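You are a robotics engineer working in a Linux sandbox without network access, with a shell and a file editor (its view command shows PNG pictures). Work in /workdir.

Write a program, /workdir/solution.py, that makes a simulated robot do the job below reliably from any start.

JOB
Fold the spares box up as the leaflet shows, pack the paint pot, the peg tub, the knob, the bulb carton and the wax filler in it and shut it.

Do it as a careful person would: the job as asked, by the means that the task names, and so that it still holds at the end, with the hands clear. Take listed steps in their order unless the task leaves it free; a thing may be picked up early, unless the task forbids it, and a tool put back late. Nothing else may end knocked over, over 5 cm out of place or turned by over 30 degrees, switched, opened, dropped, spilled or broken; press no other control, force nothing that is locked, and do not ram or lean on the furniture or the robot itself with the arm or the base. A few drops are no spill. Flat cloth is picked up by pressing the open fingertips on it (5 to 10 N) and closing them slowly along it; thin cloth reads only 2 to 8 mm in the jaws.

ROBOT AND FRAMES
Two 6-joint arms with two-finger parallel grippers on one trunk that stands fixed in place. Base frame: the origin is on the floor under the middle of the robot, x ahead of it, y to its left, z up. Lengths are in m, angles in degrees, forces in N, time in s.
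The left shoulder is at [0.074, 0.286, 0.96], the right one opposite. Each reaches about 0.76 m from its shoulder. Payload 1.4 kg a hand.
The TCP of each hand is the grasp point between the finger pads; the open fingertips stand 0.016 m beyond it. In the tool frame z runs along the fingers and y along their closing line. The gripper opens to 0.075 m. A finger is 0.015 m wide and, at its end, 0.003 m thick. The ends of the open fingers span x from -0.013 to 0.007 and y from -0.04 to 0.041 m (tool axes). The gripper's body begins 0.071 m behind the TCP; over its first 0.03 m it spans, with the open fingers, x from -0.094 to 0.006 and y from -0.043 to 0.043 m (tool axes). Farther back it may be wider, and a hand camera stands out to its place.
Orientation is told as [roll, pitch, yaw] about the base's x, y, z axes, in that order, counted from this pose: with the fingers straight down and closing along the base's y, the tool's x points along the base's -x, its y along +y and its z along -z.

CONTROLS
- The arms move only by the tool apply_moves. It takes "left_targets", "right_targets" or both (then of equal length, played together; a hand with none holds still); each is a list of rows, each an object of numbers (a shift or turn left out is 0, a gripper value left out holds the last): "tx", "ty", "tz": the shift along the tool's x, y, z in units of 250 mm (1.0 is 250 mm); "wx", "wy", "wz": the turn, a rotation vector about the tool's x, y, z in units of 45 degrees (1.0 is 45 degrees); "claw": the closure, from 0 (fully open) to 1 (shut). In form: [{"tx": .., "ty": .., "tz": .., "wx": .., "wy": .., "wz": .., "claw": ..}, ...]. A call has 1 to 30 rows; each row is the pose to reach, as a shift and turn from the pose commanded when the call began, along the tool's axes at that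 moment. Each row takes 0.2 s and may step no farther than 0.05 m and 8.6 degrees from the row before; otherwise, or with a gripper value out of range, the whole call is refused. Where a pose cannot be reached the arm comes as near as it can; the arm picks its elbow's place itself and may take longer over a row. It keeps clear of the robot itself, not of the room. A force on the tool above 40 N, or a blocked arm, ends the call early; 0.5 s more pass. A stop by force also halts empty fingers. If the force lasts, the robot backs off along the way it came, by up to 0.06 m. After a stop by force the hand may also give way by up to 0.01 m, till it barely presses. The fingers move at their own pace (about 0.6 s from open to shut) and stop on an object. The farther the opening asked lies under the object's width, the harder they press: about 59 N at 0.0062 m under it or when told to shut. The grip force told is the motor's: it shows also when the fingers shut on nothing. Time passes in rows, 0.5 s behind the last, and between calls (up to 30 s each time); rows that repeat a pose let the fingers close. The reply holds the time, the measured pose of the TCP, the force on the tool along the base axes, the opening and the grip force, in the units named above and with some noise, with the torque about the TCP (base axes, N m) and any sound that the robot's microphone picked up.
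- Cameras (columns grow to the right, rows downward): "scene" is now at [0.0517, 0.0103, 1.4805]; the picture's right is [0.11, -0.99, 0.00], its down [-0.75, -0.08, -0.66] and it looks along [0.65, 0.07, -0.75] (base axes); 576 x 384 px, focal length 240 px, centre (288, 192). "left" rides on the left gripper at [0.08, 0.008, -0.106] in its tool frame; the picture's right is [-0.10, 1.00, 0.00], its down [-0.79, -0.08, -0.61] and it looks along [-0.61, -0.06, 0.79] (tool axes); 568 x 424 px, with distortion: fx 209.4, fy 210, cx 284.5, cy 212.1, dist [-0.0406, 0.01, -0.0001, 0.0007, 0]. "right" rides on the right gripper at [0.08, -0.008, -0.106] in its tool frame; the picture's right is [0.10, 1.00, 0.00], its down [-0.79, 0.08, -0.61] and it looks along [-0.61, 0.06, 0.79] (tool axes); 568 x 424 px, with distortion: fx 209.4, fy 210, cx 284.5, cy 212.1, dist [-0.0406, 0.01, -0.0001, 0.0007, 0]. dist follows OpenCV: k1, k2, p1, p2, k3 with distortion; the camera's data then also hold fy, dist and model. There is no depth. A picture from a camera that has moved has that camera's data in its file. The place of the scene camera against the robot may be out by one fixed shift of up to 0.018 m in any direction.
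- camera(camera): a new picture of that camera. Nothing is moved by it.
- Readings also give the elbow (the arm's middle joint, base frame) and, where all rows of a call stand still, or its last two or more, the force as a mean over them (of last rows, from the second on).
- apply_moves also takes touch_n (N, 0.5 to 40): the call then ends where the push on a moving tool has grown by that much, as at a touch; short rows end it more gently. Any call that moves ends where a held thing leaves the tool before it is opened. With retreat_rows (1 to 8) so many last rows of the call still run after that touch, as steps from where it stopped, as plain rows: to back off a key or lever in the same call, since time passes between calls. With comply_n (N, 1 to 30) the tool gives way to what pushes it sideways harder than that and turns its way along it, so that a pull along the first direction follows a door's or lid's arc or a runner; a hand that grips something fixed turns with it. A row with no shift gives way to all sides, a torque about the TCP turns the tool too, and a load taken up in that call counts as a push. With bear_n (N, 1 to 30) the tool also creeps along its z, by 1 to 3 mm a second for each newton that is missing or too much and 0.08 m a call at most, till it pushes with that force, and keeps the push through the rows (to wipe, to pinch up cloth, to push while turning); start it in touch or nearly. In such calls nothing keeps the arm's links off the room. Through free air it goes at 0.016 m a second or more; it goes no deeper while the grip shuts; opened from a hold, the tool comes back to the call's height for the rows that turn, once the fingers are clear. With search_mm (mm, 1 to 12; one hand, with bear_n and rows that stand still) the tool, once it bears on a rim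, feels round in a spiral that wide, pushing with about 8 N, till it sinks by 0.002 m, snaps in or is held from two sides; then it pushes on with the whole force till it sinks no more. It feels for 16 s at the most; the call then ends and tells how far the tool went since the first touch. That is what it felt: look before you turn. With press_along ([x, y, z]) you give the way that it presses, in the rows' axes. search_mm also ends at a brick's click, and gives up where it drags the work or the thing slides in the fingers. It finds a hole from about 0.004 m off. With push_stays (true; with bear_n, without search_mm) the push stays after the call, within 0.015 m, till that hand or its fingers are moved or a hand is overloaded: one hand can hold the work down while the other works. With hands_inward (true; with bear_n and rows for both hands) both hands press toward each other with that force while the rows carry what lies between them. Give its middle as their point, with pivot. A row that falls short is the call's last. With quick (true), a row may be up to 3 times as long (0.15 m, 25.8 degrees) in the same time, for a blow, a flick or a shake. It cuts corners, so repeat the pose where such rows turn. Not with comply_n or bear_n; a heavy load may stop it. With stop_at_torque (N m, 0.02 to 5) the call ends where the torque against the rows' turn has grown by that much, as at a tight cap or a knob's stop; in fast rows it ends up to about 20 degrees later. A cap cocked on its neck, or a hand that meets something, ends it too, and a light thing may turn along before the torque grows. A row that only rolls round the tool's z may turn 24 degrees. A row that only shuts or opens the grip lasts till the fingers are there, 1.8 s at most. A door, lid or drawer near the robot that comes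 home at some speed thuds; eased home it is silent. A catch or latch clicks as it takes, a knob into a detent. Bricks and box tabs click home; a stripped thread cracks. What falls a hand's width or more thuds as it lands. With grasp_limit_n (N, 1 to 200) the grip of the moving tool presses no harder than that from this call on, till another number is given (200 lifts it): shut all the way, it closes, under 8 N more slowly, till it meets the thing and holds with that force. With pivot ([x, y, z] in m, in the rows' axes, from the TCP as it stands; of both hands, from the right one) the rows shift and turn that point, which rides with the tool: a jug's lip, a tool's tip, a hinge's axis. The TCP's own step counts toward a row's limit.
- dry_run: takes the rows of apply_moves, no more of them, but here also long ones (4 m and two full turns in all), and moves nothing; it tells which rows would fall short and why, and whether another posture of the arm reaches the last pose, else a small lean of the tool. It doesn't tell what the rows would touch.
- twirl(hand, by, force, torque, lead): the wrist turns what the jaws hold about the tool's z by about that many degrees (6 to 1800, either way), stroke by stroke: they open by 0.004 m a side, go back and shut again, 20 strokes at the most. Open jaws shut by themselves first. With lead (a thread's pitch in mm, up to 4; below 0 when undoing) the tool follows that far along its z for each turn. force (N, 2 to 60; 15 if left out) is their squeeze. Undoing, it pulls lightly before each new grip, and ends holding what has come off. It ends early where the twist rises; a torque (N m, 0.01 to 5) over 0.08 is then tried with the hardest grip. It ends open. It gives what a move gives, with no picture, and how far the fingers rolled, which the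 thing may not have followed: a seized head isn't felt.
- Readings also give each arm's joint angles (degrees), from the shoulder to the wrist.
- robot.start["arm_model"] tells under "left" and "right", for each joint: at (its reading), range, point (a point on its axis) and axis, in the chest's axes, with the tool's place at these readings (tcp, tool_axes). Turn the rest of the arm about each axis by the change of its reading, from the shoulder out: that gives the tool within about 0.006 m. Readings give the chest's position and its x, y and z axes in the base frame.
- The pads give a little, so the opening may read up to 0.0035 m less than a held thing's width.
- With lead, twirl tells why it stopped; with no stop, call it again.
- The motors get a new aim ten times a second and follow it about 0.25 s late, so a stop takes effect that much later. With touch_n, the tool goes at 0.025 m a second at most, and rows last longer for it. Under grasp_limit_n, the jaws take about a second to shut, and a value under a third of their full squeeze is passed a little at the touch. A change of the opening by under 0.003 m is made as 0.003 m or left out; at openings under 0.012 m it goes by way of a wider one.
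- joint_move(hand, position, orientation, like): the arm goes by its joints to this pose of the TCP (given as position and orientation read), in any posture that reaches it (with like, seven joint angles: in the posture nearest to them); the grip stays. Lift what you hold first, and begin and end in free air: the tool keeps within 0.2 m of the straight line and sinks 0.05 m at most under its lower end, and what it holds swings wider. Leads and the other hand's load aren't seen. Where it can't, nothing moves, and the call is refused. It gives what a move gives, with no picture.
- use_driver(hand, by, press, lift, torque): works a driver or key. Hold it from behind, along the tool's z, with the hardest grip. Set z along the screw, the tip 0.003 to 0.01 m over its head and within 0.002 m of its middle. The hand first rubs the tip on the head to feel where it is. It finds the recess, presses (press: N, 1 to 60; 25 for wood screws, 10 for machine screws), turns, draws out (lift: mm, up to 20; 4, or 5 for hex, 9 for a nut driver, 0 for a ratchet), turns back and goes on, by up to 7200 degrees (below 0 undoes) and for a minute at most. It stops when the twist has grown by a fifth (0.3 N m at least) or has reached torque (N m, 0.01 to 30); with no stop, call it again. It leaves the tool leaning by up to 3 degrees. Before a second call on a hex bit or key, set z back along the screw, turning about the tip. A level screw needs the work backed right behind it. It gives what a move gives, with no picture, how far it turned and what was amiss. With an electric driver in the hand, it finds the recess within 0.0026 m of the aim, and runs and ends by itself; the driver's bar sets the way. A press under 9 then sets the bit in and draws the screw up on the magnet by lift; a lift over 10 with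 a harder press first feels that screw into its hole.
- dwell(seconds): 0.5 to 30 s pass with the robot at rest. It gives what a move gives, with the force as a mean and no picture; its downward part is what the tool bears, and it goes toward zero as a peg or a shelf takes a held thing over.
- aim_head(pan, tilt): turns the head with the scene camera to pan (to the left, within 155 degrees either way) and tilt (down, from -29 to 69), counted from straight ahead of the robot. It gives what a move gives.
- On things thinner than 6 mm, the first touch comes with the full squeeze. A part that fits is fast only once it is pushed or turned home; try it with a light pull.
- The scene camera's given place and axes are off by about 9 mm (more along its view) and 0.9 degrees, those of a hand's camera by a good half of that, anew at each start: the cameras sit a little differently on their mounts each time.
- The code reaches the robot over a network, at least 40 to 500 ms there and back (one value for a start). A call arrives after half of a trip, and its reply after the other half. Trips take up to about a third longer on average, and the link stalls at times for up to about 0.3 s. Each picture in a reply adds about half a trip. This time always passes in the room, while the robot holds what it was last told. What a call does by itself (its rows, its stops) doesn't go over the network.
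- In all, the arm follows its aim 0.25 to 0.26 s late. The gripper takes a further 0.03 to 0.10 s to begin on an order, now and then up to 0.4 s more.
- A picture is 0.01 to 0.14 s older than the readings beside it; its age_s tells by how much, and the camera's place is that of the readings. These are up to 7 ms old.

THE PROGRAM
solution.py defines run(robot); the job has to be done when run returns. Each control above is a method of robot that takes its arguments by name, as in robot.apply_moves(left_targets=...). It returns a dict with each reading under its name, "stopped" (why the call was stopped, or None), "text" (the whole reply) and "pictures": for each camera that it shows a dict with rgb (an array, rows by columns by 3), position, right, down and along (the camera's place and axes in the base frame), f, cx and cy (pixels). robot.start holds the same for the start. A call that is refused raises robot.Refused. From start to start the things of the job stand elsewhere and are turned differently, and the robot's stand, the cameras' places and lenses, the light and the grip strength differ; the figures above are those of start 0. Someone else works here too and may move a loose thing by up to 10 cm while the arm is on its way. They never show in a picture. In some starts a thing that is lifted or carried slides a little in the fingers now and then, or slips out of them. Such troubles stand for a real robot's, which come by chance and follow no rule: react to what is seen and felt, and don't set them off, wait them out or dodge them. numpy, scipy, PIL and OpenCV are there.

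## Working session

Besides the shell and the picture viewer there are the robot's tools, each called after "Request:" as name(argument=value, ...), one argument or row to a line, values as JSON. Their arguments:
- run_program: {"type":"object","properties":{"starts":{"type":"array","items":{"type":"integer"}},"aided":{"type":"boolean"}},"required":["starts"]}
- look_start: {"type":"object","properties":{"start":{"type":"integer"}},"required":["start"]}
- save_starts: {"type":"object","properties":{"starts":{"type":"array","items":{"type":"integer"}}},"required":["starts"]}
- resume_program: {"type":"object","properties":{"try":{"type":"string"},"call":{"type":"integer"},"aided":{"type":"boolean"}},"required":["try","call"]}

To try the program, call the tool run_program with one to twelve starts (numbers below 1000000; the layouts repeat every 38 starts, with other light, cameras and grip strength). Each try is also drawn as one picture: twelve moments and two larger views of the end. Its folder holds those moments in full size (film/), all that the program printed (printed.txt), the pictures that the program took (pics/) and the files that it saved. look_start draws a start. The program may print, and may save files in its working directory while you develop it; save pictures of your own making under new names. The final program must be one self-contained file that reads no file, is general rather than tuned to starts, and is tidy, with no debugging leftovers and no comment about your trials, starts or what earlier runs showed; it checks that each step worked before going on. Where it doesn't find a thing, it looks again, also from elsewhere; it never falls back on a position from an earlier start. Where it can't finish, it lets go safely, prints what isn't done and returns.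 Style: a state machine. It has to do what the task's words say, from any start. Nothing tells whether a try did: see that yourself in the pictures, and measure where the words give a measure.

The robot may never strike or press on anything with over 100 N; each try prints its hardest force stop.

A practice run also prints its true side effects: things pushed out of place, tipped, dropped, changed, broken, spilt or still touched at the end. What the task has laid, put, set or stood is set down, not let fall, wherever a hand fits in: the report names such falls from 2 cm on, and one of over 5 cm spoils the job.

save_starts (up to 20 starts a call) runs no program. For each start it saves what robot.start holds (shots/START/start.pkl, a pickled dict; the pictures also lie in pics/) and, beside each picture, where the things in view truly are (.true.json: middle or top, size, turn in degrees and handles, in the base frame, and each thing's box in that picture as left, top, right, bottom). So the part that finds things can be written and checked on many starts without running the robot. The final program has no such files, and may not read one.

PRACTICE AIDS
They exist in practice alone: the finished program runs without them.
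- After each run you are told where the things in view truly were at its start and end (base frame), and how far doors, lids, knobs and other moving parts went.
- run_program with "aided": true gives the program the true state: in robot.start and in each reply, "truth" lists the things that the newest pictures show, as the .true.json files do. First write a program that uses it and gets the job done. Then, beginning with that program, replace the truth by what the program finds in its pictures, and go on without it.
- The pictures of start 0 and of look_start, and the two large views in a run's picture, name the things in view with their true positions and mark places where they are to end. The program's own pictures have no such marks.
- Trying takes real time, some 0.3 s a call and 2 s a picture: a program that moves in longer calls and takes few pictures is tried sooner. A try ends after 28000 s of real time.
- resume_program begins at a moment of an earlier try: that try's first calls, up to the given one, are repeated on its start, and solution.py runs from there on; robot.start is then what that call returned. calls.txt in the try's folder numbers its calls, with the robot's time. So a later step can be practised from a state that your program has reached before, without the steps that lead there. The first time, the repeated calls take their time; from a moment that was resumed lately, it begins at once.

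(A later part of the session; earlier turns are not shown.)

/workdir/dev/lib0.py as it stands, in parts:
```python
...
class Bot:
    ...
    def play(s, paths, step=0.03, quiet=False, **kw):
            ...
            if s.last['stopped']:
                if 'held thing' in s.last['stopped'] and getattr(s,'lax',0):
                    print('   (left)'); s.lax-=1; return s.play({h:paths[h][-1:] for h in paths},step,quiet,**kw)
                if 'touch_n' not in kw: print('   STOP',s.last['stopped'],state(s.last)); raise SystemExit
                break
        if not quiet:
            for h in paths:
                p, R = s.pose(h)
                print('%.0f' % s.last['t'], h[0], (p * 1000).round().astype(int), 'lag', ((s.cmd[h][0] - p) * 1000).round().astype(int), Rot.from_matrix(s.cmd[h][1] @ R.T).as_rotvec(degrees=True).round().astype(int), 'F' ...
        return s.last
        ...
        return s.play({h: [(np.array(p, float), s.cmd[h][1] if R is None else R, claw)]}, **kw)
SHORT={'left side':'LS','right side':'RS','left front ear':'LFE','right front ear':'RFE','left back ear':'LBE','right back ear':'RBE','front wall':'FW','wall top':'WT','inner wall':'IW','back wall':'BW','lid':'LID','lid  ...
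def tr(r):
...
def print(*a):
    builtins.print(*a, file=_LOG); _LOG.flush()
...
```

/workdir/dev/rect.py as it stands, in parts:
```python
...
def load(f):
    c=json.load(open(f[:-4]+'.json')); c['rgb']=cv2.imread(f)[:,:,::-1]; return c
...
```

```bash
cd /workdir; mkdir -p src
cat > src/1_geometry.py <<'E'
"""Fold the spares box as the leaflet shows, pack the five spares in it and shut it.

Lengths are in metres and angles in degrees; a pose is a 4 x 4 matrix. There are three frames:
  work frame  the robot's base frame, lowered so that z = 0 is the table top
  box frame   the middle of the box's floor, x towards the lid, y towards its left side
  hand frame  the tool's axes, midway between the fingertips
"""
import itertools

import cv2
import numpy as np
from numpy.linalg import inv, norm
from scipy.optimize import least_squares, minimize
from scipy.spatial.transform import Rotation

X, Y, Z = np.eye(3)
LEFT, RIGHT = 1, -1
DOWN = np.diag([-1.0, 1.0, -1.0, 1.0])  # a hand with its fingers straight down, closing along y
TABLE_GUESS = 0.74  # a common bench height; calibration measures the rest


class Setback(Exception):
    """A step did not go as it should. The hands let go and the job is looked at afresh."""


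# ---------------------------------------------------------------------------------------------
# Poses
# ---------------------------------------------------------------------------------------------

def shift(x=0.0, y=0.0, z=0.0):
    offset = np.stack(np.broadcast_arrays(x, y, z), -1)
    pose = np.tile(np.eye(4), offset.shape[:-1] + (1, 1))
    pose[..., :3, 3] = offset
    return pose


def turn(axis, degrees, about=(0.0, 0.0, 0.0)):
    angle = np.radians(degrees)[..., None, None]
    skew = np.cross(np.eye(3), axis)
    rotation = np.eye(3) + np.sin(angle) * skew + (1 - np.cos(angle)) * (skew @ skew)
    pose = np.tile(np.eye(4), np.shape(degrees) + (1, 1))
    pose[..., :3, :3] = rotation
    pose[..., :3, 3] = about - rotation @ about
    return pose


def placed(x, y, yaw):
    """A pose flat on the table."""
    return shift(x, y) @ turn(Z, yaw)


def place_of(pose):
    """The x, y and yaw of a pose that is flat on the table."""
    return np.array([pose[0, 3], pose[1, 3], np.degrees(np.arctan2(pose[1, 0], pose[0, 0]))])


def pose_from(vector):
    """A pose from a shift and a rotation vector in radians."""
    pose = shift(*vector[:3])
    pose[:3, :3] = Rotation.from_rotvec(vector[3:]).as_matrix()
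    return pose


def vector_from(pose):
    return np.r_[pose[:3, 3], Rotation.from_matrix(pose[:3, :3]).as_rotvec()]


def carry(pose, points):
    """Points given in a pose's frame, in the frame that the pose is given in."""
    return points @ np.swapaxes(pose[..., :3, :3], -1, -2) + pose[..., None, :3, 3]


def raised(pose, height):
    return shift(z=height) @ pose


def backed(pose, distance):
    """A hand pose drawn back along the fingers."""
    return pose @ shift(z=-distance)


def span(first, last, step=8.0):
    return np.linspace(first, last, int(np.ceil(abs(last - first) / step)) + 1)


def wrap(degrees, period=360.0):
    return (degrees + period / 2) % period - period / 2


def unit(vectors):
    return vectors / (norm(vectors, axis=-1, keepdims=True) + 1e-12)


def cos_sin(degrees):
    return np.cos(np.radians(degrees)), np.sin(np.radians(degrees))


# ---------------------------------------------------------------------------------------------
# The arms
# ---------------------------------------------------------------------------------------------

FULL_GAP = 0.075
TIP_FROM_TCP = shift(z=0.016)
UPPER_ARM, FOREARM, FOREARM_DROP, WRIST = 0.264, 0.245, 0.06, 0.074
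TIP_FROM_WRIST = np.array([0.044, 0.0, 0.1823])
WRIST_TO_TOOL = np.array([[0, 0, 1, 0], [0, 1, 0, 0], [-1, 0, 0, 0], [0, 0, 0, 1.0]])
JOINT_RANGE = np.array([[-148, -88, 2, -88, 2, -118], [173, 118, 175, 88, 178, 118.0]])
METRES_PER_DEGREE = 0.0025  # weighs the room left in a joint against a clearance

# Balls (x, y, z, radius) in the hand frame: the gripper's body, the wrist and the camera.
HAND_BALLS = np.array([
    [-0.020, -0.022, -0.108, 0.028], [-0.020, 0.022, -0.108, 0.028],
    [-0.068, -0.022, -0.108, 0.028], [-0.068, 0.022, -0.108, 0.028],
    [-0.044, 0.0, -0.150, 0.035], [-0.044, 0.0, -0.195, 0.038],
    [0.040, 0.0, -0.130, 0.012], [0.085, 0.0, -0.128, 0.026]])
# One finger: x, distance outward from its pad, z, radius.
FINGER_BALLS = np.array([
    [-0.001, 0.001, -0.003, 0.004], [-0.005, 0.002, -0.015, 0.007], [0.0, 0.003, -0.032, 0.007],
    [-0.022, 0.004, -0.032, 0.009], [-0.002, 0.008, -0.058, 0.010], [-0.042, 0.008, -0.058, 0.012]])

# The errors of an arm's readings, with the mean and spread expected of each.
ERROR_MEAN = np.r_[[0] * 6, 0, 2, 2, 5, 5, 12, 0, 0, -0.0035, 0, -0.017, 0, [0] * 6]
ERROR_SPREAD = np.r_[[2.3] * 6,  # joint offsets
                     0.1, 4, 4, 5, 6, 6,  # sag, in degrees for each metre of the hand's lever
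                     [0.006] * 3, 0.01, 0.01, 0.001,  # the arm's foot
                     [0.005] * 3, [0.006] * 3]  # the camera's mount


def hand_balls(gap):
    fingers = [FINGER_BALLS * [1, way, 1, 1] + [0, way * gap / 2, 0, 0] for way in (1, -1)]
    return np.vstack(fingers + [HAND_BALLS])


class Arm:
    """Closed-form kinematics of one arm, and what lies between its readings and the truth."""

    def __init__(self, side):
        self.side = side
        self.name = 'left' if side == LEFT else 'right'
        self.foot = np.array([0.06, 0.3 * side, 0.96 - TABLE_GUESS])
        self.axes = np.array([-side * Z, Y, Y, Y, side * Z, -side * Z])
        self.set_errors(ERROR_MEAN, np.eye(4))

    def set_errors(self, errors, stand):
        self.offsets, self.sag = errors[:6], errors[6:12]
        self.stand = stand @ shift(*self.foot) @ pose_from(errors[12:18]) @ shift(*-self.foot)
        self.mount = pose_from(errors[18:])

    def links(self, joints):
        """The frames of the six joints, and that of the hand."""
        seats = (shift(*self.foot), shift(x=0.02), shift(z=UPPER_ARM),
                 shift(FOREARM, 0, FOREARM_DROP), shift(x=WRIST), WRIST_TO_TOOL)
        angles = np.moveaxis(joints - np.array([0, 0, 90, 0, 90, 0]), -1, 0)
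        frames, frame = [], np.eye(4)
        for seat, axis, angle in zip(seats, self.axes, angles):
            frame = frame @ seat @ turn(axis, angle)
            frames.append(frame)
        return frames + [frame @ shift(*TIP_FROM_WRIST)]

    def solve(self, pose):
        """The joint angles for a hand pose, and how far the arm is from full stretch."""
        wrist = pose[..., :3, 3] - pose[..., :3, :3] @ TIP_FROM_WRIST - self.foot
        ahead = unit(wrist * [1, 1, 0])
        across = np.cross(Z, ahead)
        tool_x, fingers = pose[..., :3, 0], pose[..., :3, 2]
        dip = np.arctan2(-fingers[..., 2], (fingers * ahead).sum(-1))
        swing = np.arcsin(np.clip((fingers * across).sum(-1), -1, 1))
        out = (wrist * ahead).sum(-1) - 0.02 - WRIST * np.cos(dip)
        up = wrist[..., 2] + WRIST * np.sin(dip)
        a, b, c = UPPER_ARM, np.hypot(FOREARM, FOREARM_DROP), np.hypot(out, up)
        at_shoulder = np.arccos(np.clip((a * a + c * c - b * b) / (2 * a * c), -1, 1))
        at_elbow = np.arccos(np.clip((a * a + b * b - c * c) / (2 * a * b), -1, 1))
        shoulder = np.pi / 2 - np.arctan2(up, out) - at_shoulder
        elbow = np.pi / 2 + np.arctan2(FOREARM_DROP, FOREARM) - at_elbow
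        unrolled = -ahead * np.sin(dip)[..., None] - Z * np.cos(dip)[..., None]
        roll = np.arctan2((tool_x * np.cross(fingers, unrolled)).sum(-1),
                          (tool_x * unrolled).sum(-1))
        joints = [-self.side * np.arctan2(ahead[..., 1], ahead[..., 0]), shoulder,
                  elbow + np.pi / 2, dip - shoulder - elbow, np.pi / 2 + self.side * swing,
                  -self.side * roll]
        return np.degrees(np.stack(joints, -1)), a + b - c

    def misreading(self, joints):
        """By how much the joints truly stand off these readings."""
        *frames, hand = self.links(joints)
        weight = carry(hand, np.array([[-0.03, 0.0, -0.126]]))[..., 0, :]
        levers = [np.cross(weight - frame[..., :3, 3], frame[..., :3, :3] @ axis)[..., 2]
                  for frame, axis in zip(frames, self.axes)]
        return self.offsets + self.sag * np.stack(levers, -1)

    def true_pose(self, joints):
        return self.stand @ self.links(joints + self.misreading(joints))[-1]

    def joints_for(self, pose):
        """The readings at which the hand truly is at a pose."""
        joints = self.solve(inv(self.stand) @ pose)[0]
        return joints - self.misreading(joints - self.offsets)

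    def reach(self, pose):
        """Rough readings for a pose, and the room that is left in the joints and in stretch."""
        joints, stretch = self.solve(inv(self.stand) @ pose)
        joints = joints - self.offsets
        to_stop = np.minimum(joints - JOINT_RANGE[0], JOINT_RANGE[1] - joints).min(-1)
        return joints, np.minimum(to_stop * METRES_PER_DEGREE, 1.5 * stretch)

    def balls(self, joints):
        """The middles and radii of balls that cover the hand and the forearm."""
        frames = self.links(joints)
        hand = np.vstack([[0.0, 0.0, -0.02, 0.02], HAND_BALLS])
        forearm = np.array([[0.0, 0, 0, 0.055], [0.08, 0, 0.055, 0.04], [0.16, 0, 0.06, 0.035],
                            [FOREARM, 0, FOREARM_DROP, 0.04]])
        middles = [carry(frames[-1], hand[:, :3]), carry(frames[2], forearm[:, :3])]
        return np.concatenate(middles, -2), np.r_[hand[:, 3], forearm[:, 3]]


def trunk_clearance(middles, radii):
    """How far balls are from the beam that carries the arms and from the arms' feet."""
    x, y, z = np.moveaxis(middles, -1, 0)
    height = z + TABLE_GUESS
    beam = np.hypot(np.maximum(x - 0.177, 0), np.maximum(height - 0.875, 0))
    foot = np.hypot(np.maximum(np.hypot(x - 0.06, abs(y) - 0.3) - 0.075, 0),
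                    np.maximum(height - 0.99, 0))
    return (np.minimum(beam, foot) - radii).min(-1)


def ball_clearance(middles, radii, other_middles, other_radii):
    apart = norm(middles[..., :, None, :] - other_middles[..., None, :, :], axis=-1)
    return (apart - radii[:, None] - other_radii).min((-1, -2))


E
cat > src/2_box.py <<'E'
# ---------------------------------------------------------------------------------------------
# The box: flat panels on creases
# ---------------------------------------------------------------------------------------------

CARD = 0.0028
SIDE_Y, EAR_X, WALL_X, LID_X, FLAP_X, WING_Y = 0.1065, 0.0731, 0.0766, 0.1237, 0.267, 0.1018
WALL_HEIGHT = 0.0472
SIDE_NAME = {LEFT: 'left', RIGHT: 'right'}


def both_halves(half):
    return half + [(x, -y) for x, y in reversed(half)]


def blank_panels():
    """Rows of name, parent, a point on the crease, the crease's axis and the flat outline."""
    rows = [
        ('floor', None, (0, 0), Z, both_halves([(-WALL_X, SIDE_Y), (WALL_X, SIDE_Y)])),
        ('front wall', 'floor', (-WALL_X, 0), Y, both_halves([(-0.1236, 0.107), (-WALL_X, 0.107)])),
        ('wall top', 'front wall', (-0.1236, 0), Y,
         both_halves([(-0.1304, 0.1035), (-0.1236, 0.1035)])),
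        ('inner wall', 'wall top', (-0.1304, 0), Y,
         both_halves([(-0.1765, 0.101), (-0.1304, 0.1035)])),
        ('back wall', 'floor', (WALL_X, 0), -Y, both_halves([(WALL_X, 0.107), (LID_X, 0.107)])),
        ('lid', 'back wall', (LID_X, 0), -Y, both_halves([(LID_X, WING_Y), (FLAP_X, WING_Y)])),
        ('lid flap', 'lid', (FLAP_X, 0), -Y, both_halves([(FLAP_X, 0.0965), (0.3056, 0.087)]))]
    for side, name in SIDE_NAME.items():
        for part, parent, (x, y), axis, outline in (
                ('side', 'floor', (0, SIDE_Y), side * X,
                 [(-EAR_X, SIDE_Y), (-EAR_X, 0.1537), (EAR_X, 0.1537), (EAR_X, SIDE_Y)]),
                ('front ear', f'{name} side', (-EAR_X, 0), Y,
                 [(-0.134, 0.11), (-0.134, 0.142), (-0.1144, 0.1518), (-EAR_X, 0.1518),
                  (-EAR_X, 0.11)]),
                ('back ear', f'{name} side', (EAR_X, 0), -Y,
                 [(EAR_X, 0.11), (EAR_X, 0.1518), (0.1076, 0.1518), (0.126, 0.142), (0.126, 0.11)]),
                ('lid wing', 'lid', (0, WING_Y), side * X,
                 [(0.1283, WING_Y), (0.1326, 0.115), (0.144, 0.126), (0.171, 0.141),
                  (0.244, 0.141), (0.2594, WING_Y)])):
            outline = [(u, side * v) for u, v in outline][::side]
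            rows.append((f'{name} {part}', parent, (x, side * y), axis, outline))
    return rows


class Blank:
    """The cut of the blank, with points along the panels' edges for matching to pictures."""

    def __init__(self):
        self.names, parents, points, axes, outlines = zip(*blank_panels())
        self.parents = [None if name is None else self.names.index(name) for name in parents]
        self.pivots = np.array([(x, y, CARD / 2) for x, y in points])
        self.axes = np.array(axes)
        self.carried_by = np.eye(len(self.names), dtype=bool)
        self.borders = np.tile([0.0, 0.0, -1.0], (len(self.names), 6, 1))
        self.corners, edges = [], []
        for panel, outline in enumerate(outlines):
            if panel:
                self.carried_by[panel] |= self.carried_by[self.parents[panel]]
            corners = np.array([(x, y, CARD / 2) for x, y in outline])
            self.corners.append(corners)
            for k, (start, end) in enumerate(zip(corners, np.roll(corners, -1, 0))):
                outward = np.cross(Z, unit(end - start))
                self.borders[panel, k] = [*outward[:2], -outward @ start]
                count = int(norm(end - start) / 0.006)
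                edges += [(panel, start + (end - start) * (i + 0.5) / count, outward)
                          for i in range(count)]
        self.edge_panels, self.edge_points, self.edge_outward = map(np.array, zip(*edges))

    def beyond(self, flat):
        """How far points (panels, points, 3), each in its panel's frame, are outside of it."""
        lines = self.borders
        return (flat[..., :2] @ np.swapaxes(lines[..., :2], 1, 2) + lines[:, None, :, 2]).max(-1)


BLANK = Blank()


class Box:
    """Where the box lies and how far each crease is folded."""

    def __init__(self, pose, angles=None):
        self.pose = pose
        self.angles = dict.fromkeys(BLANK.names, 0.0) | (angles or {})

    def changed(self, angles=None, pose=None):
        return Box(self.pose if pose is None else pose, self.angles | (angles or {}))

    def frames(self):
        """For each panel, the pose that takes it from the flat blank to where it is."""
        frames = [self.pose]
        for panel, name in list(enumerate(BLANK.names))[1:]:
            fold = turn(BLANK.axes[panel], self.angles[name], BLANK.pivots[panel])
            frames.append(frames[BLANK.parents[panel]] @ fold)
        return np.array(frames)

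    def frame(self, name):
        return self.frames()[BLANK.names.index(name)]

    def edges(self):
        """Points on the panels' edges, the way out of the panel there, and its normal."""
        frames = self.frames()[BLANK.edge_panels]
        points = carry(frames, BLANK.edge_points[:, None])[:, 0]
        outward = np.einsum('nij,nj->ni', frames[:, :3, :3], BLANK.edge_outward)
        return points, outward, frames[:, :3, 2]

    def clearance(self, middles, radii):
        """How far balls (..., balls, 3) are from the card."""
        flat = carry(inv(self.frames()), middles.reshape(-1, 3))
        apart = np.hypot(np.maximum(BLANK.beyond(flat), 0), flat[..., 2] - CARD / 2).min(0)
        return (apart.reshape(middles.shape[:-1]) - radii - CARD / 2).min(-1)

    def first_hit(self, eye, points):
        """The panel that each ray from the eye through a point meets first (-1: none), and
        how far along the way to that point."""
        to_flat = inv(self.frames())
        origin = carry(to_flat, eye[None])
        rays = carry(to_flat, points) - origin
        along = (CARD / 2 - origin[..., 2]) / (rays[..., 2] + 1e-12)
        inside = BLANK.beyond(origin + rays * along[..., None]) < CARD / 2
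        along = np.where(inside & (along > 0), along, np.inf)
        nearest = along.min(0)
        return np.where(np.isfinite(nearest), along.argmin(0), -1), nearest


E
cat > tmp/k1.py <<'E'
exec(open('src/1_geometry.py').read()); exec(open('src/2_box.py').read())
import pickle,time
old={}; exec(open('dev/lib0.py').read().split('class Bot')[0],old)
rng=np.random.default_rng(0)
for side in (1,-1):
    a=Arm(side); q=np.array([10,30,80,40,100,20.])+rng.normal(0,15,(5,6)); P=a.links(q)[-1]
    print(abs(a.solve(P)[0]-q).max())
    T=P[0]@inv(TIP_FROM_TCP); print(old['ik'](a.name,T[:3,3]+[0,0,.74],T[:3,:3])-q[0])
    a.set_errors(ERROR_MEAN+ERROR_SPREAD*rng.normal(size=24),np.eye(4)); print(abs(a.joints_for(a.true_pose(q))-q).max())
b=Box(np.eye(4)); print(len(BLANK.edge_points), b.clearance(np.array([[[0,0,.02]],[[0.4,0,0]],[[0,.2,0]],[[0,-.2,0]]]),np.array([0.])))
print(b.first_hit(np.array([0,0,1.]),np.array([[0,0,0],[0,.13,0],[0,-.13,0],[.2,-.12,0],[.5,0,0]])))
E
python3 tmp/k1.py
```

```text
4.1947600948333275e-10
[ 0. -0.  0.  0.  0.  0.]
0.07908629867893424
3.838209750028909e-10
[-0. -0.  0.  0.  0. -0.]
0.08989837928022837
959 [0.0172 0.093  0.0449 0.0449]
(array([ 0,  7, 11, 14, -1]), array([0.9986, 0.9986, 0.9986, 0.9986,    inf]))
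```

```bash
cd /workdir; cat > src/3_vision.py <<'E'
# ---------------------------------------------------------------------------------------------
# Seeing the box
# ---------------------------------------------------------------------------------------------

CARD_WARMTH = 0.14  # log(red / blue) of card above that of the table, in light or shade
EDGE_WIDTH = 3  # pixels on each side of an edge that are compared


def sample(image, pixels):
    pixels = pixels.astype(np.float32).reshape(len(pixels), -1, 2)
    return cv2.remap(image, pixels, None, cv2.INTER_LINEAR, borderMode=cv2.BORDER_REPLICATE)


class Picture:
    """One picture, with its camera's pose in the work frame."""

    def __init__(self, data, pose):
        self.pose = pose
        self.focal = np.array([data['f'], data.get('fy', data['f'])])
        self.centre = np.array([data['cx'], data['cy']])
        self.distortion = data.get('dist', [0.0] * 5)
        self.rgb = cv2.GaussianBlur(data['rgb'].astype(np.float32), (0, 0), 0.7)
        red, green, blue = np.moveaxis(np.log(self.rgb + 4), -1, 0)
        self.warmth, self.redness, self.light = red - blue, red - green, (red + green + blue) / 3
        self.colours = self.cardness = self.hidden = None

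    def project(self, points, pose=None):
        local = carry(inv(self.pose if pose is None else pose), points)
        x, y = np.moveaxis(local[..., :2] / np.maximum(local[..., 2:], 1e-3), -1, 0)
        k1, k2, p1, p2, k3 = self.distortion
        r = np.minimum(x * x + y * y, 4)
        scale = 1 + r * (k1 + r * (k2 + r * k3))
        bent = np.stack([x * scale + 2 * p1 * x * y + p2 * (r + 2 * x * x),
                         y * scale + p1 * (r + 2 * y * y) + 2 * p2 * x * y], -1)
        return self.centre + self.focal * bent

    def shows(self, pixels, border=4):
        return ((pixels > border) & (pixels < np.array(self.light.shape[::-1]) - border)).all(-1)

    def card_colours(self, blank):
        """The warmth and brightness of the card, taken from the flat blank."""
        middle = np.array(list(itertools.product(span(-0.12, 0.26, 0.01), span(-0.08, 0.08, 0.01), [0])))
        pixels = self.project(carry(blank.pose, middle))
        pixels = pixels[self.shows(pixels)]
        warmth, light = sample(self.warmth, pixels), sample(self.light, pixels)
        lit = light > np.percentile(light, 80) - 0.3
        return np.array([np.median(warmth[lit]), np.median(light[lit])])

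    def set_colours(self, colours):
        """Tell card from table, and mask what is neither (mostly the robot)."""
        self.colours = colours
        cardness = (self.warmth - colours[0]) / CARD_WARMTH + 1
        other = (cardness < -0.75) | (cv2.blur(self.light, (3, 3)) < colours[1] - 1.15)
        self.cardness = np.clip(cardness, 0, 1).astype(np.float32)
        self.hidden = cv2.dilate(other.astype(np.float32), np.ones((5, 5)))
        return self

    def expected_edges(self, box, pose):
        """The edges of the box that should show: card against table, or lit against shaded."""
        points, outward, normals = box.edges()
        eye = pose[:3, 3]
        distance = norm(points - eye, axis=1)
        sight = (points - eye) / distance[:, None]
        across = unit(np.cross(sight, np.cross(outward, normals)))
        across *= np.sign((across * outward).sum(1) + 1e-9)[:, None]
        corners = points + normals * np.sign((across * normals).sum(1))[:, None] * CARD / 2
        step = (CARD + 1.5 * distance / self.focal[0])[:, None]
        behind = box.first_hit(eye, corners + across * step)[0]
        visible = (1 - box.first_hit(eye, points)[1]) * distance < 0.006
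        faces = box.frames()[behind, :3, 2]
        lit = (-np.sign((normals * sight).sum(1)) * normals[:, 2]
               + np.sign((faces * sight).sum(1)) * faces[:, 2])
        outline = behind < 0
        points = np.where(outline[:, None], corners, points)
        keep = (visible & (outline | (abs(lit) > 0.35)) & self.shows(self.project(points, pose))
                & (sight @ pose[:3, 2] > 0.3))
        return (points[keep], np.cross(outward, normals)[keep], across[keep],
                np.where(outline, 0, np.sign(lit))[keep], BLANK.edge_panels[keep])

    def match(self, box, pose, reach):
        """Look for the expected edges within so many metres of where they should be."""
        points, tangents, across, shading, panels = self.expected_edges(box, pose)
        if not len(points):
            return None
        pixels = self.project(points, pose)
        slopes = np.stack([self.project(points + 1e-4 * axis, pose) - pixels
                           for axis in (X, Y, Z)], -1) / 1e-4
        normals = unit(np.einsum('nij,nj->ni', slopes, tangents))[:, ::-1] * [1, -1]
        normals *= np.sign(np.einsum('ni,nij,nj->n', normals, slopes, across))[:, None]
        slopes = np.einsum('ni,nij->nj', normals, slopes)
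        window = np.clip(reach * norm(slopes, axis=1), 1.5, 30)
        half = int(window.max()) + 2
        steps = np.arange(-half - EDGE_WIDTH, half + EDGE_WIDTH + 1)
        lines = pixels[:, None] + normals[:, None] * steps[:, None]
        values = np.where(shading[:, None] == 0, sample(self.cardness, lines),
                          shading[:, None] * sample(self.light, lines) / 0.3).astype(np.float32)
        kernel = np.r_[[1.0] * EDGE_WIDTH, 0, [-1.0] * EDGE_WIDTH][None] / EDGE_WIDTH
        inner = slice(EDGE_WIDTH, -EDGE_WIDTH)
        hidden = cv2.filter2D(sample(self.hidden, lines), -1, abs(kernel))[:, inner] > 0.01
        response = cv2.filter2D(values, -1, kernel)[:, inner]
        before, peak, after = response[:, :-2], response[:, 1:-1], response[:, 2:]
        found = np.where((peak >= before) & (peak >= after) & ~hidden[:, 1:-1],
                         np.clip(peak, 0, 1), 0)
        offsets = (np.arange(1 - half, half)
                   + 0.5 * (before - after) / np.minimum(before - 2 * peak + after, -1e-6))
        worth = found * np.exp(-0.5 * (np.clip(offsets, -99, 99) / window[:, None]) ** 2)
        best = np.arange(len(points)), worth.argmax(1)
        return dict(points=points, panels=panels, slopes=slopes, window=window,
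                    offsets=offsets[best], found=(found[best] > 0.45) & (worth[best] > 0.05),
                    worth=worth[best], open=~hidden[:, half], outline=shading == 0)


def edge_jacobians(box, eye, match):
    """How the matched edges move in the picture with the box's place, the creases and the camera."""
    points, slopes = match['points'], match['slopes']
    frames = box.frames()
    axes = np.einsum('pij,pj->pi', frames[:, :3, :3], BLANK.axes)
    pivots = carry(frames, BLANK.pivots[:, None])[:, 0]
    turns = (np.cross(axes, points[:, None] - pivots) * slopes[:, None]).sum(-1)
    of_box = np.c_[slopes[:, :2], np.radians(turns) * BLANK.carried_by[match['panels']]]
    return of_box, -np.c_[slopes, np.cross(points - eye, slopes)]


def nudged(pose, vector):
    """A camera's pose after a small shift and a small turn about its own place."""
    return shift(*pose[:3, 3]) @ pose_from(vector) @ shift(*-pose[:3, 3]) @ pose


def fit_box(box, pictures, box_slack, camera_slack, reaches):
    """Fit the box's place and creases, and each camera's pose, to the edges in the pictures.

    The slacks say how far each may be off: x, y, yaw and the creases; a camera's shift and turn.
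    Returns the box, the cameras' poses and the information that the edges gave on all of these.
    """
    size = len(box_slack)
    prior = np.diag(np.r_[box_slack, np.tile(np.repeat(camera_slack, 3), len(pictures))] ** -2.0)
    change, information = np.zeros(len(prior)), np.zeros_like(prior)

    def state():
        angles = {name: box.angles[name] + by for name, by in zip(BLANK.names[1:], change[3:])}
        poses = [nudged(picture.pose, by) for picture, by in zip(pictures, change[size:].reshape(-1, 6))]
        return Box(placed(*place_of(box.pose) + change[:3]), angles), poses

    for reach in reaches:
        now, poses = state()
        rows, offsets, spreads = [np.zeros((0, len(prior)))], [[]], [[]]
        for k, (picture, pose) in enumerate(zip(pictures, poses)):
            match = picture.match(now, pose, reach)
            if match is None:
                continue
            row = np.zeros((len(match['points']), len(prior)))
            row[:, :size], row[:, size + 6 * k:size + 6 * k + 6] = edge_jacobians(now, pose[:3, 3], match)
            found = match['found']
            rows.append(row[found])
            offsets.append(match['offsets'][found])
            spreads.append(np.maximum(match['window'] / 4, np.where(match['outline'], 0.7, 1.0))[found])
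        rows, offsets, spreads = map(np.concatenate, (rows, offsets, spreads))
        step = np.zeros(len(prior))
        for _ in range(6):
            weights = 0.5 / (spreads ** 2 + (offsets - rows @ step) ** 2)
            information = rows.T @ (rows * weights[:, None])
            step = np.linalg.solve(information + prior, rows.T @ (weights * offsets) - prior @ change)
        change += step
    return *state(), information


def agreement(box, pictures, poses, reach=0.002):
    """For each panel, how many of its edge points are borne out, and how many should be."""
    tally = np.zeros((2, len(BLANK.names)))
    for picture, pose in zip(pictures, poses):
        match = picture.match(box, pose, reach)
        if match is not None:
            seen = match['open']
            tally += [np.bincount(match['panels'][seen], counts[seen], len(BLANK.names))
                      for counts in (np.minimum(match['worth'] / 0.7, 1), np.ones(len(seen)))]
    return tally


# ---------------------------------------------------------------------------------------------
# The table and what stands on it
# ---------------------------------------------------------------------------------------------

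CELL = 0.005
MAP_CORNER = np.array([0.0, -0.7])
MAP_POINTS = np.stack(np.meshgrid(np.arange(0, 1.0, CELL), np.arange(-0.7, 0.8, CELL), [0.0],
                                  indexing='ij'), -1)[:, :, 0]
BOARD_HEIGHT = 0.012


def from_above(picture, image, height=0.0):
    """An image of this picture as a map of the plane at that height."""
    return sample(image, picture.project(MAP_POINTS + height * Z))


def distance_to(mask):
    return cv2.distanceTransform((~mask).astype(np.uint8), cv2.DIST_L2, 5) * CELL


def opened(mask, size):
    disc = cv2.getStructuringElement(cv2.MORPH_ELLIPSE, (size, size))
    return cv2.morphologyEx(mask.astype(np.uint8), cv2.MORPH_OPEN, disc) > 0


def largest_part(mask):
    count, labels, stats, _ = cv2.connectedComponentsWithStats(mask.astype(np.uint8))
    return labels == 1 + stats[1:, 4].argmax() if count > 1 else mask


def hull_of(mask):
    filled = np.zeros(mask.shape, np.uint8)
    if mask.any():
        cv2.fillConvexPoly(filled, cv2.convexHull(cv2.findNonZero(mask.astype(np.uint8))), 1)
    return filled > 0


def search_box(picture, box, ignore=None):
    """Where on the table the outline of the box, folded as it is, suits the scene picture best."""
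    warmth = from_above(picture, picture.warmth)
    x, y = MAP_POINTS[..., 0], MAP_POINTS[..., 1]
    ahead = (x > 0.22) & (x < 0.7) & (abs(y - 0.1) < 0.35)
    usual = np.median(warmth[ahead])
    warmth = np.clip(warmth - usual, -CARD_WARMTH, CARD_WARMTH)
    if ignore is not None:
        warmth[ignore] = 0
    eye, middle, size = picture.pose[:3, 3], box.pose[:2, 3], 80
    found = []
    for yaw in range(-180, 180, 4):
        shape = np.zeros((2 * size + 1, 2 * size + 1), np.uint8)
        for frame, corners in zip(box.changed(pose=placed(*middle, yaw)).frames(), BLANK.corners):
            corners = carry(frame, corners)
            on_table = eye[:2] + (corners - eye)[:, :2] * eye[2] / (eye[2] - corners[:, 2:])
            cv2.fillPoly(shape, [np.int32((on_table - middle)[:, ::-1] / CELL + size + 0.5)], 1)
        shape = shape.astype(np.float32)
        scores = cv2.filter2D(warmth, -1, shape - cv2.GaussianBlur(shape, (0, 0), 2.5))
        best = np.where(ahead, scores, -np.inf).argmax()
        found.append((scores.flat[best], x.flat[best], y.flat[best], yaw))
    return box.changed(pose=placed(*max(found)[1:]))


class Room:
    """Maps of the table top, the board and the things that stand tall on the table."""

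    def __init__(self, picture, blank):
        cardness = (from_above(picture, picture.warmth) - picture.colours[0]) / CARD_WARMTH + 1
        light = from_above(picture, picture.light) - picture.colours[1]
        redness = from_above(picture, picture.redness)
        card = blank.clearance(MAP_POINTS[:, :, None], np.zeros(1)) < 0.005
        redness -= np.median(redness[card])
        in_view = picture.shows(picture.project(MAP_POINTS)) & (MAP_POINTS[..., 0] > 0.22)
        wood = (abs(cardness) < 0.6) & (light > -0.55) & (redness < 0.01)
        free = largest_part(opened((wood | (distance_to(card) < 0.01)) & in_view, 5))
        top = hull_of(free)
        self.board = hull_of(largest_part(opened((redness > 0.035) & top & ~free, 5)))
        tall = opened((top | (light > -0.1) & (distance_to(top) < 0.15)) & in_view & ~free
                      & (distance_to(self.board) > 0.03) & (cardness < -0.6), 7)
        first_row = in_view.any(1).argmax()
        top[:first_row] = top[first_row + 1]
        self.to_board, self.to_tall = distance_to(self.board), distance_to(tall)
        self.on_table = distance_to(~top) - distance_to(top)
        self.spares = np.zeros((0, 3))

    @staticmethod
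    def read(chart, points):
        cells = np.int32((points[..., :2] - MAP_CORNER) / CELL + 0.5)
        return chart[np.clip(cells[..., 0], 0, chart.shape[0] - 1),
                     np.clip(cells[..., 1], 0, chart.shape[1] - 1)]

    def clearance(self, middles, radii):
        """How far balls (..., balls, 3) are from the board, the spares and what stands tall."""
        board = np.maximum(self.read(self.to_board, middles), middles[..., 2] - BOARD_HEIGHT)
        apart = (np.minimum(board, self.read(self.to_tall, middles)) - radii).min(-1)
        if len(self.spares):
            to_spares = ball_clearance(middles, radii, self.spares, np.full(len(self.spares), 0.032))
            apart = np.minimum(apart, to_spares)
        return apart


E
cat > dev/off.py <<'E'
"""offline helpers: exec the program's source parts + load collected data"""
import glob, pickle, sys, time
for _f in sorted(glob.glob('/workdir/src/[0-9]*.py')): exec(compile(open(_f).read(),_f,'exec'))
np.set_printoptions(precision=4, suppress=True, linewidth=200)
RUNS={int(d.split('start')[1]):d for d in glob.glob('/workdir/runs/05[5-8]_*')}
def loadrun(d):
    out=pickle.load(open(d+'/data.pkl','rb')); fs=[f for f in sorted(glob.glob(d+'/pics/*.png')) if '000_' not in f]
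    for o,f in zip(out,fs): o['pic']['rgb']=cv2.imread(f)[:,:,::-1]; o['file']=f
    return out
def told(d):
    T=shift(*(np.array(d['position'])-[0,0,.74])); T[:3,:3]=Rotation.from_matrix(np.array([d['right'],d['down'],d['along']]).T).as_matrix(); return T
def truebox(truth):
    b=next(t for t in truth if t['name']=='spares box'); return Box(placed(*b['centre'][:2],b['yaw']+90))
def tile(ims,cols,out='/workdir/tmp/a.png'):
    H=max(i.shape[0] for i in ims);W=max(i.shape[1] for i in ims); M=np.zeros((H*((len(ims)+cols-1)//cols),W*cols,3),np.uint8)
    for k,i in enumerate(ims): M[k//cols*H:k//cols*H+i.shape[0],k%cols*W:k%cols*W+i.shape[1]]=i
    cv2.imwrite(out,M[:,:,::-1])
E
cat > tmp/k2.py <<'E'
exec(open('dev/off.py').read())
ims=[]; rooms={}
for k in sorted(RUNS):
    D=loadrun(RUNS[k]); o=D[0]; t0=time.time()
    pic=Picture(o['pic'],told(o['pic'])); b=search_box(pic,Box(placed(.4,.1,0))); t1=time.time()
    pic.set_colours(pic.card_colours(b))
    b2,poses,inf=fit_box(b,[pic],np.r_[.02,.02,4,[1e-3]*14],(.012,.015),(.02,.02,.01,.006,.003,.003)); pic.pose=poses[0]; t2=time.time()
    ag=agreement(b2,[pic],poses).sum(1); room=Room(pic,b2)
    tb=truebox([t for o in D for t in o['truth']]); G=b2.pose@inv(tb.pose)
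    T={t['name']:t for o in D for t in o['truth']}
    room.spares=carry(G,np.array([T[n]['centre'] for n in ('paint pot','peg tub','knob','bulb carton','wax filler')])-[0,0,.74]); rooms[k]=(room.__dict__,b2.pose)
    print(k,((place_of(b2.pose)-place_of(tb.pose))*[1e3,1e3,1]).round(1),'%.2f'%(ag[0]/ag[1]),'%.3f'%(room.board.sum()*CELL**2),end=' | ' if k%2==0 else '\n')
    im=from_above(pic,pic.rgb).astype('u1'); 
    for m,c in ((room.board,(255,0,0)),(room.to_tall==0,(0,0,255)),(room.on_table>0,(0,255,0))): cv2.drawContours(im,cv2.findContours(m.astype('u1'),cv2.RETR_LIST,cv2.CHAIN_APPROX_NONE)[0],-1,c,1)
    ims.append(cv2.resize(im[::-1,::-1],None,fx=.85,fy=.85,interpolation=cv2.INTER_AREA))
print(t1-t0,t2-t1); tile(ims,7); pickle.dump(rooms,open('tmp/rooms.pkl','wb'))
E
python3 tmp/k2.py
```

```text
0 [-10.6  24.6   0.6] 0.93 0.050 | 1 [-9.3  1.2  0.7] 0.95 0.050
2 [  7.8 -17.   -0.7] 0.95 0.048 | 3 [3.6 5.  1.1] 0.93 0.049
4 [ 3.2 -6.7  0.4] 0.95 0.047 | 5 [ 6.  -6.6 -0.4] 0.96 0.050
6 [21.   0.1 -0.1] 0.92 0.051 | 7 [ 5.9 -2.6  0.1] 0.95 0.047
8 [-1.5 -4.6 -0.6] 0.92 0.050 | 9 [-5.8  7.1 -0.2] 0.92 0.049
10 [ -6.6 -12.1  -0.5] 0.91 0.047 | 11 [ 2.3 -5.4  0.6] 0.93 0.050
12 [16.1  2.1 -0.4] 0.92 0.047 | 13 [ 0.5  2.6 -0.1] 0.90 0.049
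14 [ 8.2 -7.4  0.6] 0.94 0.047 | 15 [16.4 -6.3 -0.1] 0.93 0.049
16 [16.   4.8 -0.4] 0.95 0.049 | 17 [-7.2  0.6  0.5] 0.95 0.050
18 [-16.9  -7.6   0.2] 0.94 0.048 | 19 [-15.1   1.    0.1] 0.91 0.050
20 [ 53.  -62.   41.6] 0.16 0.025 | 21 [ 10.1 -10.    0.6] 0.93 0.049
22 [25.5 -8.8  0.2] 0.82 0.051 | 23 [2.2 1.6 0. ] 0.94 0.051
24 [10.8  0.5  0.4] 0.93 0.048 | 25 [30.1 -6.1  0.5] 0.92 0.049
26 [-3.8 -0.9 -0.4] 0.53 0.034 | 27 [-13.1   8.9   0.5] 0.94 0.048
28 [-0.6  5.1 -0.8] 0.88 0.049 | 29 [-8.7 16.7  1.2] 0.92 0.048
30 [  17.9    2.5 -101.4] 0.23 0.037 | 31 [-4.6 10.3 -0.3] 0.94 0.048
32 [44.5  7.   0.6] 0.93 0.048 | 33 [-8.8  3.1  0.9] 0.95 0.049
34 [ 4.4 -9.2  0.5] 0.93 0.050 | 35 [  2.7 -17.    0.3] 0.94 0.046
36 [-1.6 -6.9 -1. ] 0.93 0.049 | 37 [-2.3 10.3  0.7] 0.95 0.046
0.37705278396606445 0.0414431095123291
```

View /workdir/tmp/a.png

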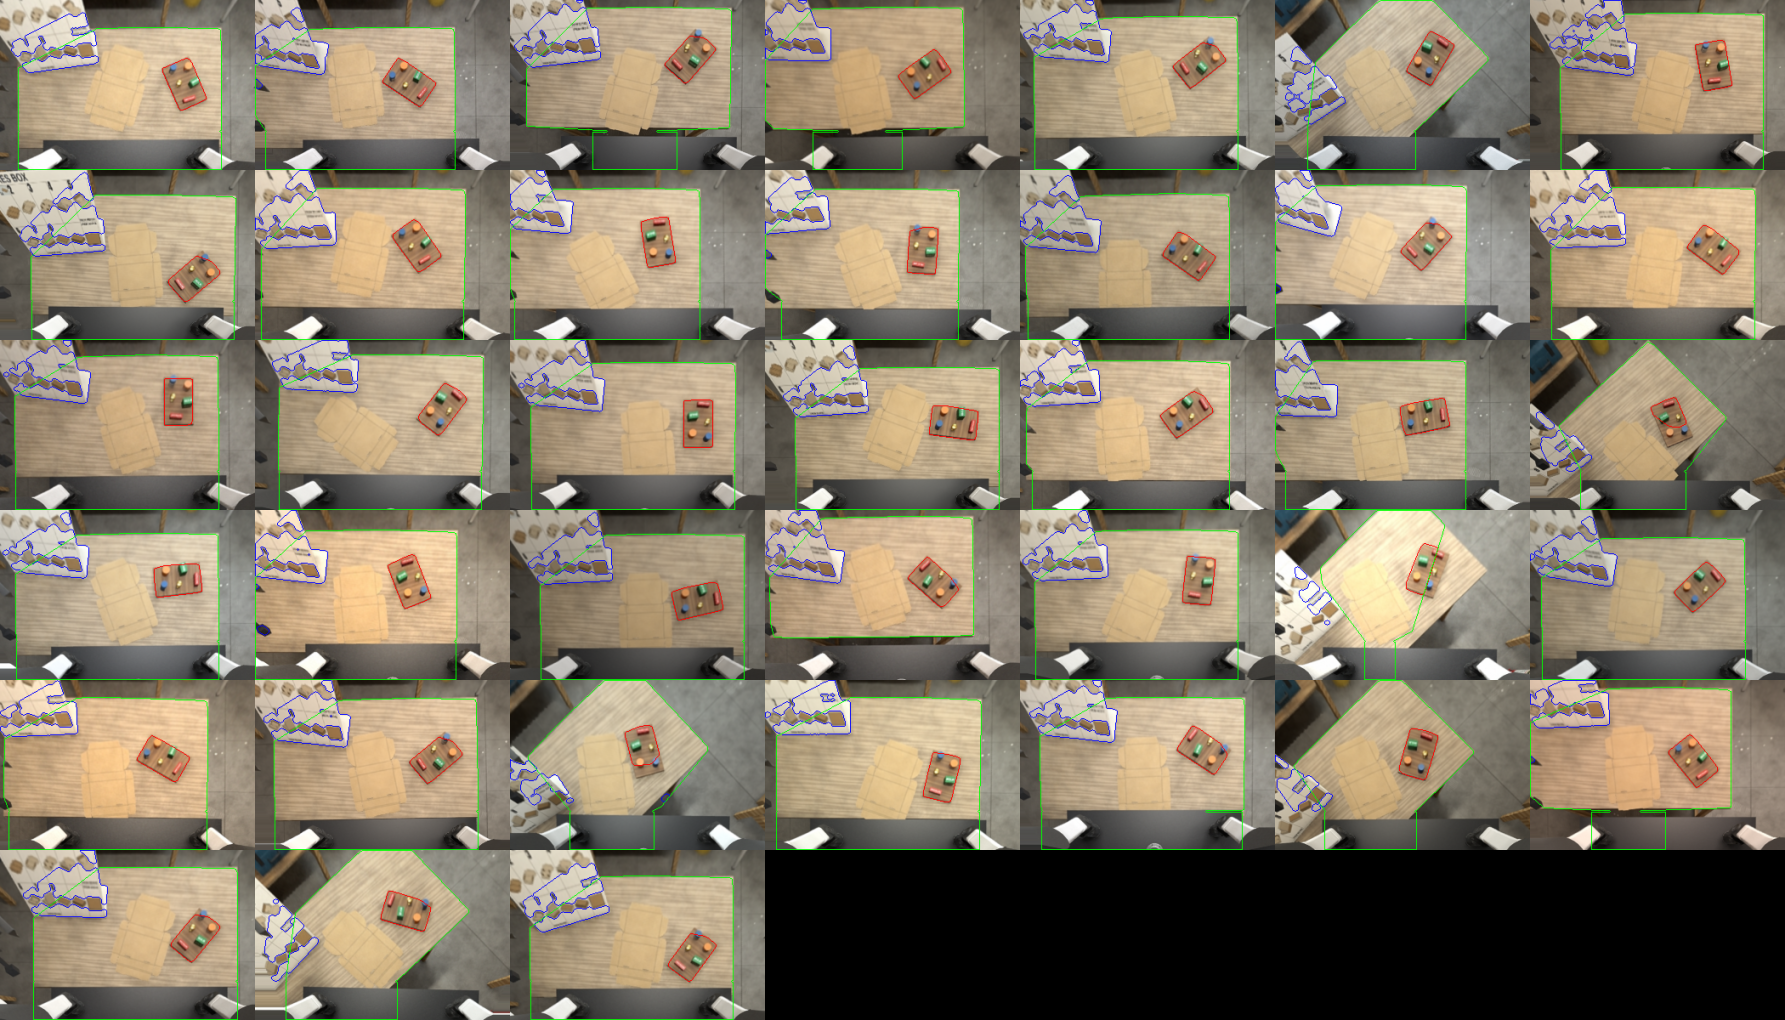

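```bash
cd /workdir; cat > tmp/c2.py <<'E'
exec(open('dev/off.py').read())
for k in (26,22,28,35,0,23,20,13):
  D=loadrun(RUNS[k]); tb=truebox([t for o in D for t in o['truth']])
  for cam in ('scene','left','right'):
    o=next(o for o in D if o['cam']==cam); pic=Picture(o['pic'],told(o['pic']))
    g=carry(tb.pose,np.array([(x,y,0) for x in np.arange(-.05,.2,.01) for y in np.arange(-.05,.06,.01)])); t=carry(tb.pose,np.array([(x,y,0) for x in np.arange(-.05,.2,.005) for y in (.2,.21,.22)]))
    out=[]
    A=[sample(pic.rgb,pic.project(P))[:,0] for P in (g,t)]; 
    mad=lambda v:1.48*np.median(abs(v-np.median(v)))
    for i,j in ((0,2),(1,2)):
        a,b=[np.log((x[:,i]+4)/(x[:,j]+4)) for x in A]; out.append('%.3f(%.3f,%.3f)'%(np.median(a)-np.median(b),mad(a),mad(b)))
    print(k,cam[0],np.median(A[0],0).round(),*out,end=' | ')
  print()
E
python3 tmp/c2.py
```

```text
26 s [254. 238. 179.] 0.076(0.016,0.048) 0.108(0.005,0.036) | 26 l [243. 215. 162.] 0.260(0.012,0.026) 0.174(0.010,0.024) | 26 r [237. 209. 160.] -0.001(0.008,0.025) -0.000(0.006,0.011) | 
22 s [252. 203. 143.] 0.129(0.014,0.018) 0.097(0.008,0.012) | 22 l [202. 166. 114.] 0.136(0.013,0.011) 0.098(0.010,0.009) | 22 r [221. 187. 143.] 0.005(0.008,0.012) 0.009(0.010,0.018) | 
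28 s [246. 198. 138.] 0.139(0.011,0.015) 0.101(0.009,0.009) | 28 l [201. 170. 126.] 0.131(0.010,0.018) 0.096(0.007,0.011) | 28 r [206. 174. 126.] 0.012(0.009,0.024) 0.009(0.007,0.020) | 
35 s [222. 188. 140.] 0.143(0.008,0.012) 0.103(0.007,0.007) | 35 l [229. 200. 152.] 0.143(0.010,0.007) 0.103(0.007,0.004) | 35 r [221. 192. 143.] 0.138(0.011,0.010) 0.100(0.006,0.007) | 
0 s [238. 205. 154.] 0.139(0.009,0.018) 0.103(0.007,0.015) | 0 l [203. 174. 128.] 0.136(0.010,0.017) 0.101(0.006,0.009) | 0 r [208. 183. 137.] 0.138(0.009,0.014) 0.102(0.007,0.008) | 
23 s [177. 150. 111.] 0.142(0.008,0.010) 0.103(0.006,0.006) | 23 l [195. 170. 130.] 0.141(0.011,0.018) 0.101(0.008,0.015) | 23 r [210. 178. 131.] 0.127(0.015,0.011) 0.094(0.013,0.008) | 
20 s [197. 168. 122.] 0.157(0.009,0.047) 0.113(0.006,0.033) | 20 l [201. 169. 122.] 0.355(0.020,0.000) 0.218(0.016,0.000) | 20 r [218. 189. 139.] 0.000(0.005,0.000) 0.000(0.004,0.000) | 
13 s [235. 195. 139.] 0.134(0.010,0.014) 0.101(0.007,0.011) | 13 l [202. 171. 123.] 0.138(0.016,0.011) 0.103(0.013,0.007) | 13 r [216. 182. 132.] 0.116(0.013,0.041) 0.090(0.007,0.027) | 
```

```bash
cd /workdir; python3 - <<'E'
s=open('src/3_vision.py').read()
s=s.replace("CARD_WARMTH = 0.14  # log(red / blue) of card above that of the table, in light or shade","CARD_WARMTH = 0.1  # log(green / blue) of card above that of the table, in light or shade")
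s=s.replace("self.warmth, self.redness, self.light = red - blue, red - green,","self.warmth, self.redness, self.light = green - blue, red - green,")
a=s.index("def search_box"); b=s.index("    eye, middle, size")
s=s[:a]+'''def search_box(picture, box, ignore):
    """Where on the table the outline of the box, folded as it is, suits the scene picture best."""
    card = from_above(picture, picture.cardness) * ~ignore
'''+s[b:]
s=s.replace("scores = cv2.filter2D(warmth, -1, shape - cv2.GaussianBlur(shape, (0, 0), 2.5))","scores = cv2.filter2D(card, -1, 1.1 * shape - cv2.GaussianBlur(shape, (0, 0), 3))")
s=s.replace('''        best = np.where(ahead, scores, -np.inf).argmax()
        found.append((scores.flat[best], x.flat[best], y.flat[best], yaw))
    return box.changed(pose=placed(*max(found)[1:]))
''','''        best = np.where(WORK_AREA, scores, -np.inf).argmax()
        found.append((scores.flat[best], *MAP_POINTS.reshape(-1, 3)[best, :2], yaw))
    return box.changed(pose=placed(*max(found)[1:]))


def search_blank(picture):
    """The flat blank in a first scene picture, whose colours are set on the way."""
    warmth, redness, light = (from_above(picture, image)
                              for image in (picture.warmth, picture.redness, picture.light))
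    bright = WORK_AREA & (light > np.percentile(light[WORK_AREA], 75) - 0.2)
    card = bright & (warmth > np.percentile(warmth[bright], 70))
    picture.set_colours([np.median(warmth[card]), np.median(light[card])])
    board = (redness > np.median(redness[card]) + 0.04) | (light < picture.colours[1] - 0.3)
    blank = search_box(picture, Box(placed(0.4, 0.0, 0.0)), board)
    picture.set_colours(picture.card_colours(blank))
    return blank
''')
s=s.replace("BOARD_HEIGHT = 0.012\n","WORK_AREA = (abs(MAP_POINTS[..., 0] - 0.45) < 0.25) & (abs(MAP_POINTS[..., 1]) < 0.42)\nBOARD_HEIGHT = 0.012\n")
a=s.index("        redness = from_above(picture, picture.redness)\n        card = blank"); b=s.index("        first_row")
s=s[:a]+'''        card = distance_to(blank.clearance(MAP_POINTS[:, :, None], np.zeros(1)) < 0.002) < 0.012
        in_view = picture.shows(picture.project(MAP_POINTS)) & (MAP_POINTS[..., 0] > 0.22)
        wood = (abs(cardness - 0.0) < 0.55) & (light > -0.55)
        free = largest_part(opened((wood | card) & in_view, 5))
        top = hull_of(free)
        self.board = hull_of(largest_part(opened((cardness > 0.4) & top & ~free, 7)))
        white = (cardness < -0.6) & (light > -0.15) & (distance_to(top) < 0.15)
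        tall = opened((top & ~free | white) & in_view & (distance_to(self.board) > 0.03), 7)
'''.replace("cardness - 0.0","cardness")+s[b:]
open('src/3_vision.py','w').write(s)
s=open('tmp/k2.py').read()
s=s.replace("b=search_box(pic,Box(placed(.4,.1,0)))","b=search_blank(pic)").replace("    pic.set_colours(pic.card_colours(b))\n","")
s=s.replace("""end=' | ' if k%2==0 else '\\n')""","""end=' | ' if k%4<3 else '\\n')""").replace(".round(1),",".round().astype(int),")
open('tmp/k2.py','w').write(s)
E
python3 tmp/k2.py
```

```text
0 [-10  25   0] 0.94 0.050 | 1 [-9  1  1] 0.96 0.040 | 2 [ 11 -16  -1] 0.97 0.042 | 3 [5 6 1] 0.94 0.047
4 [ 4 -4  0] 0.96 0.041 | 5 [ 6 -7  0] 0.96 0.047 | 6 [19  1  0] 0.94 0.045 | 7 [ 6 -3  0] 0.96 0.042
8 [-1 -2 -1] 0.94 0.049 | 9 [-5  9  0] 0.96 0.043 | 10 [ -7 -11  -1] 0.94 0.040 | 11 [ 0 -5  0] 0.93 0.045
12 [18  6  0] 0.96 0.042 | 13 [0 5 0] 0.93 0.049 | 14 [ 8 -7  1] 0.94 0.036 | 15 [17 -6  0] 0.95 0.043
16 [16  5  0] 0.96 0.047 | 17 [-7  1  0] 0.96 0.042 | 18 [-17  -7   0] 0.95 0.034 | 19 [-14   2   0] 0.95 0.035
20 [-2 -1 -1] 0.95 0.042 | 21 [10 -9  1] 0.96 0.046 | 22 [ 8 -3  0] 0.93 0.041 | 23 [1 2 0] 0.96 0.050
24 [10  3  0] 0.95 0.043 | 25 [30 -4  0] 0.95 0.046 | 26 [-5 -1  0] 0.97 0.048 | 27 [-13  10   0] 0.95 0.045
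28 [-19  12   0] 0.90 0.040 | 29 [-8 17  1] 0.94 0.032 | 30 [ 7 -1 -1] 0.95 0.043 | 31 [-4 11  0] 0.95 0.042
32 [22  9  1] 0.94 0.034 | 33 [-10   4   1] 0.96 0.045 | 34 [ 7 -8  0] 0.95 0.044 | 35 [  3 -17   0] 0.96 0.040
36 [-2 -7 -1] 0.95 0.044 | 37 [-3 12  1] 0.96 0.031 | 0.3533618450164795 0.033994197845458984
```

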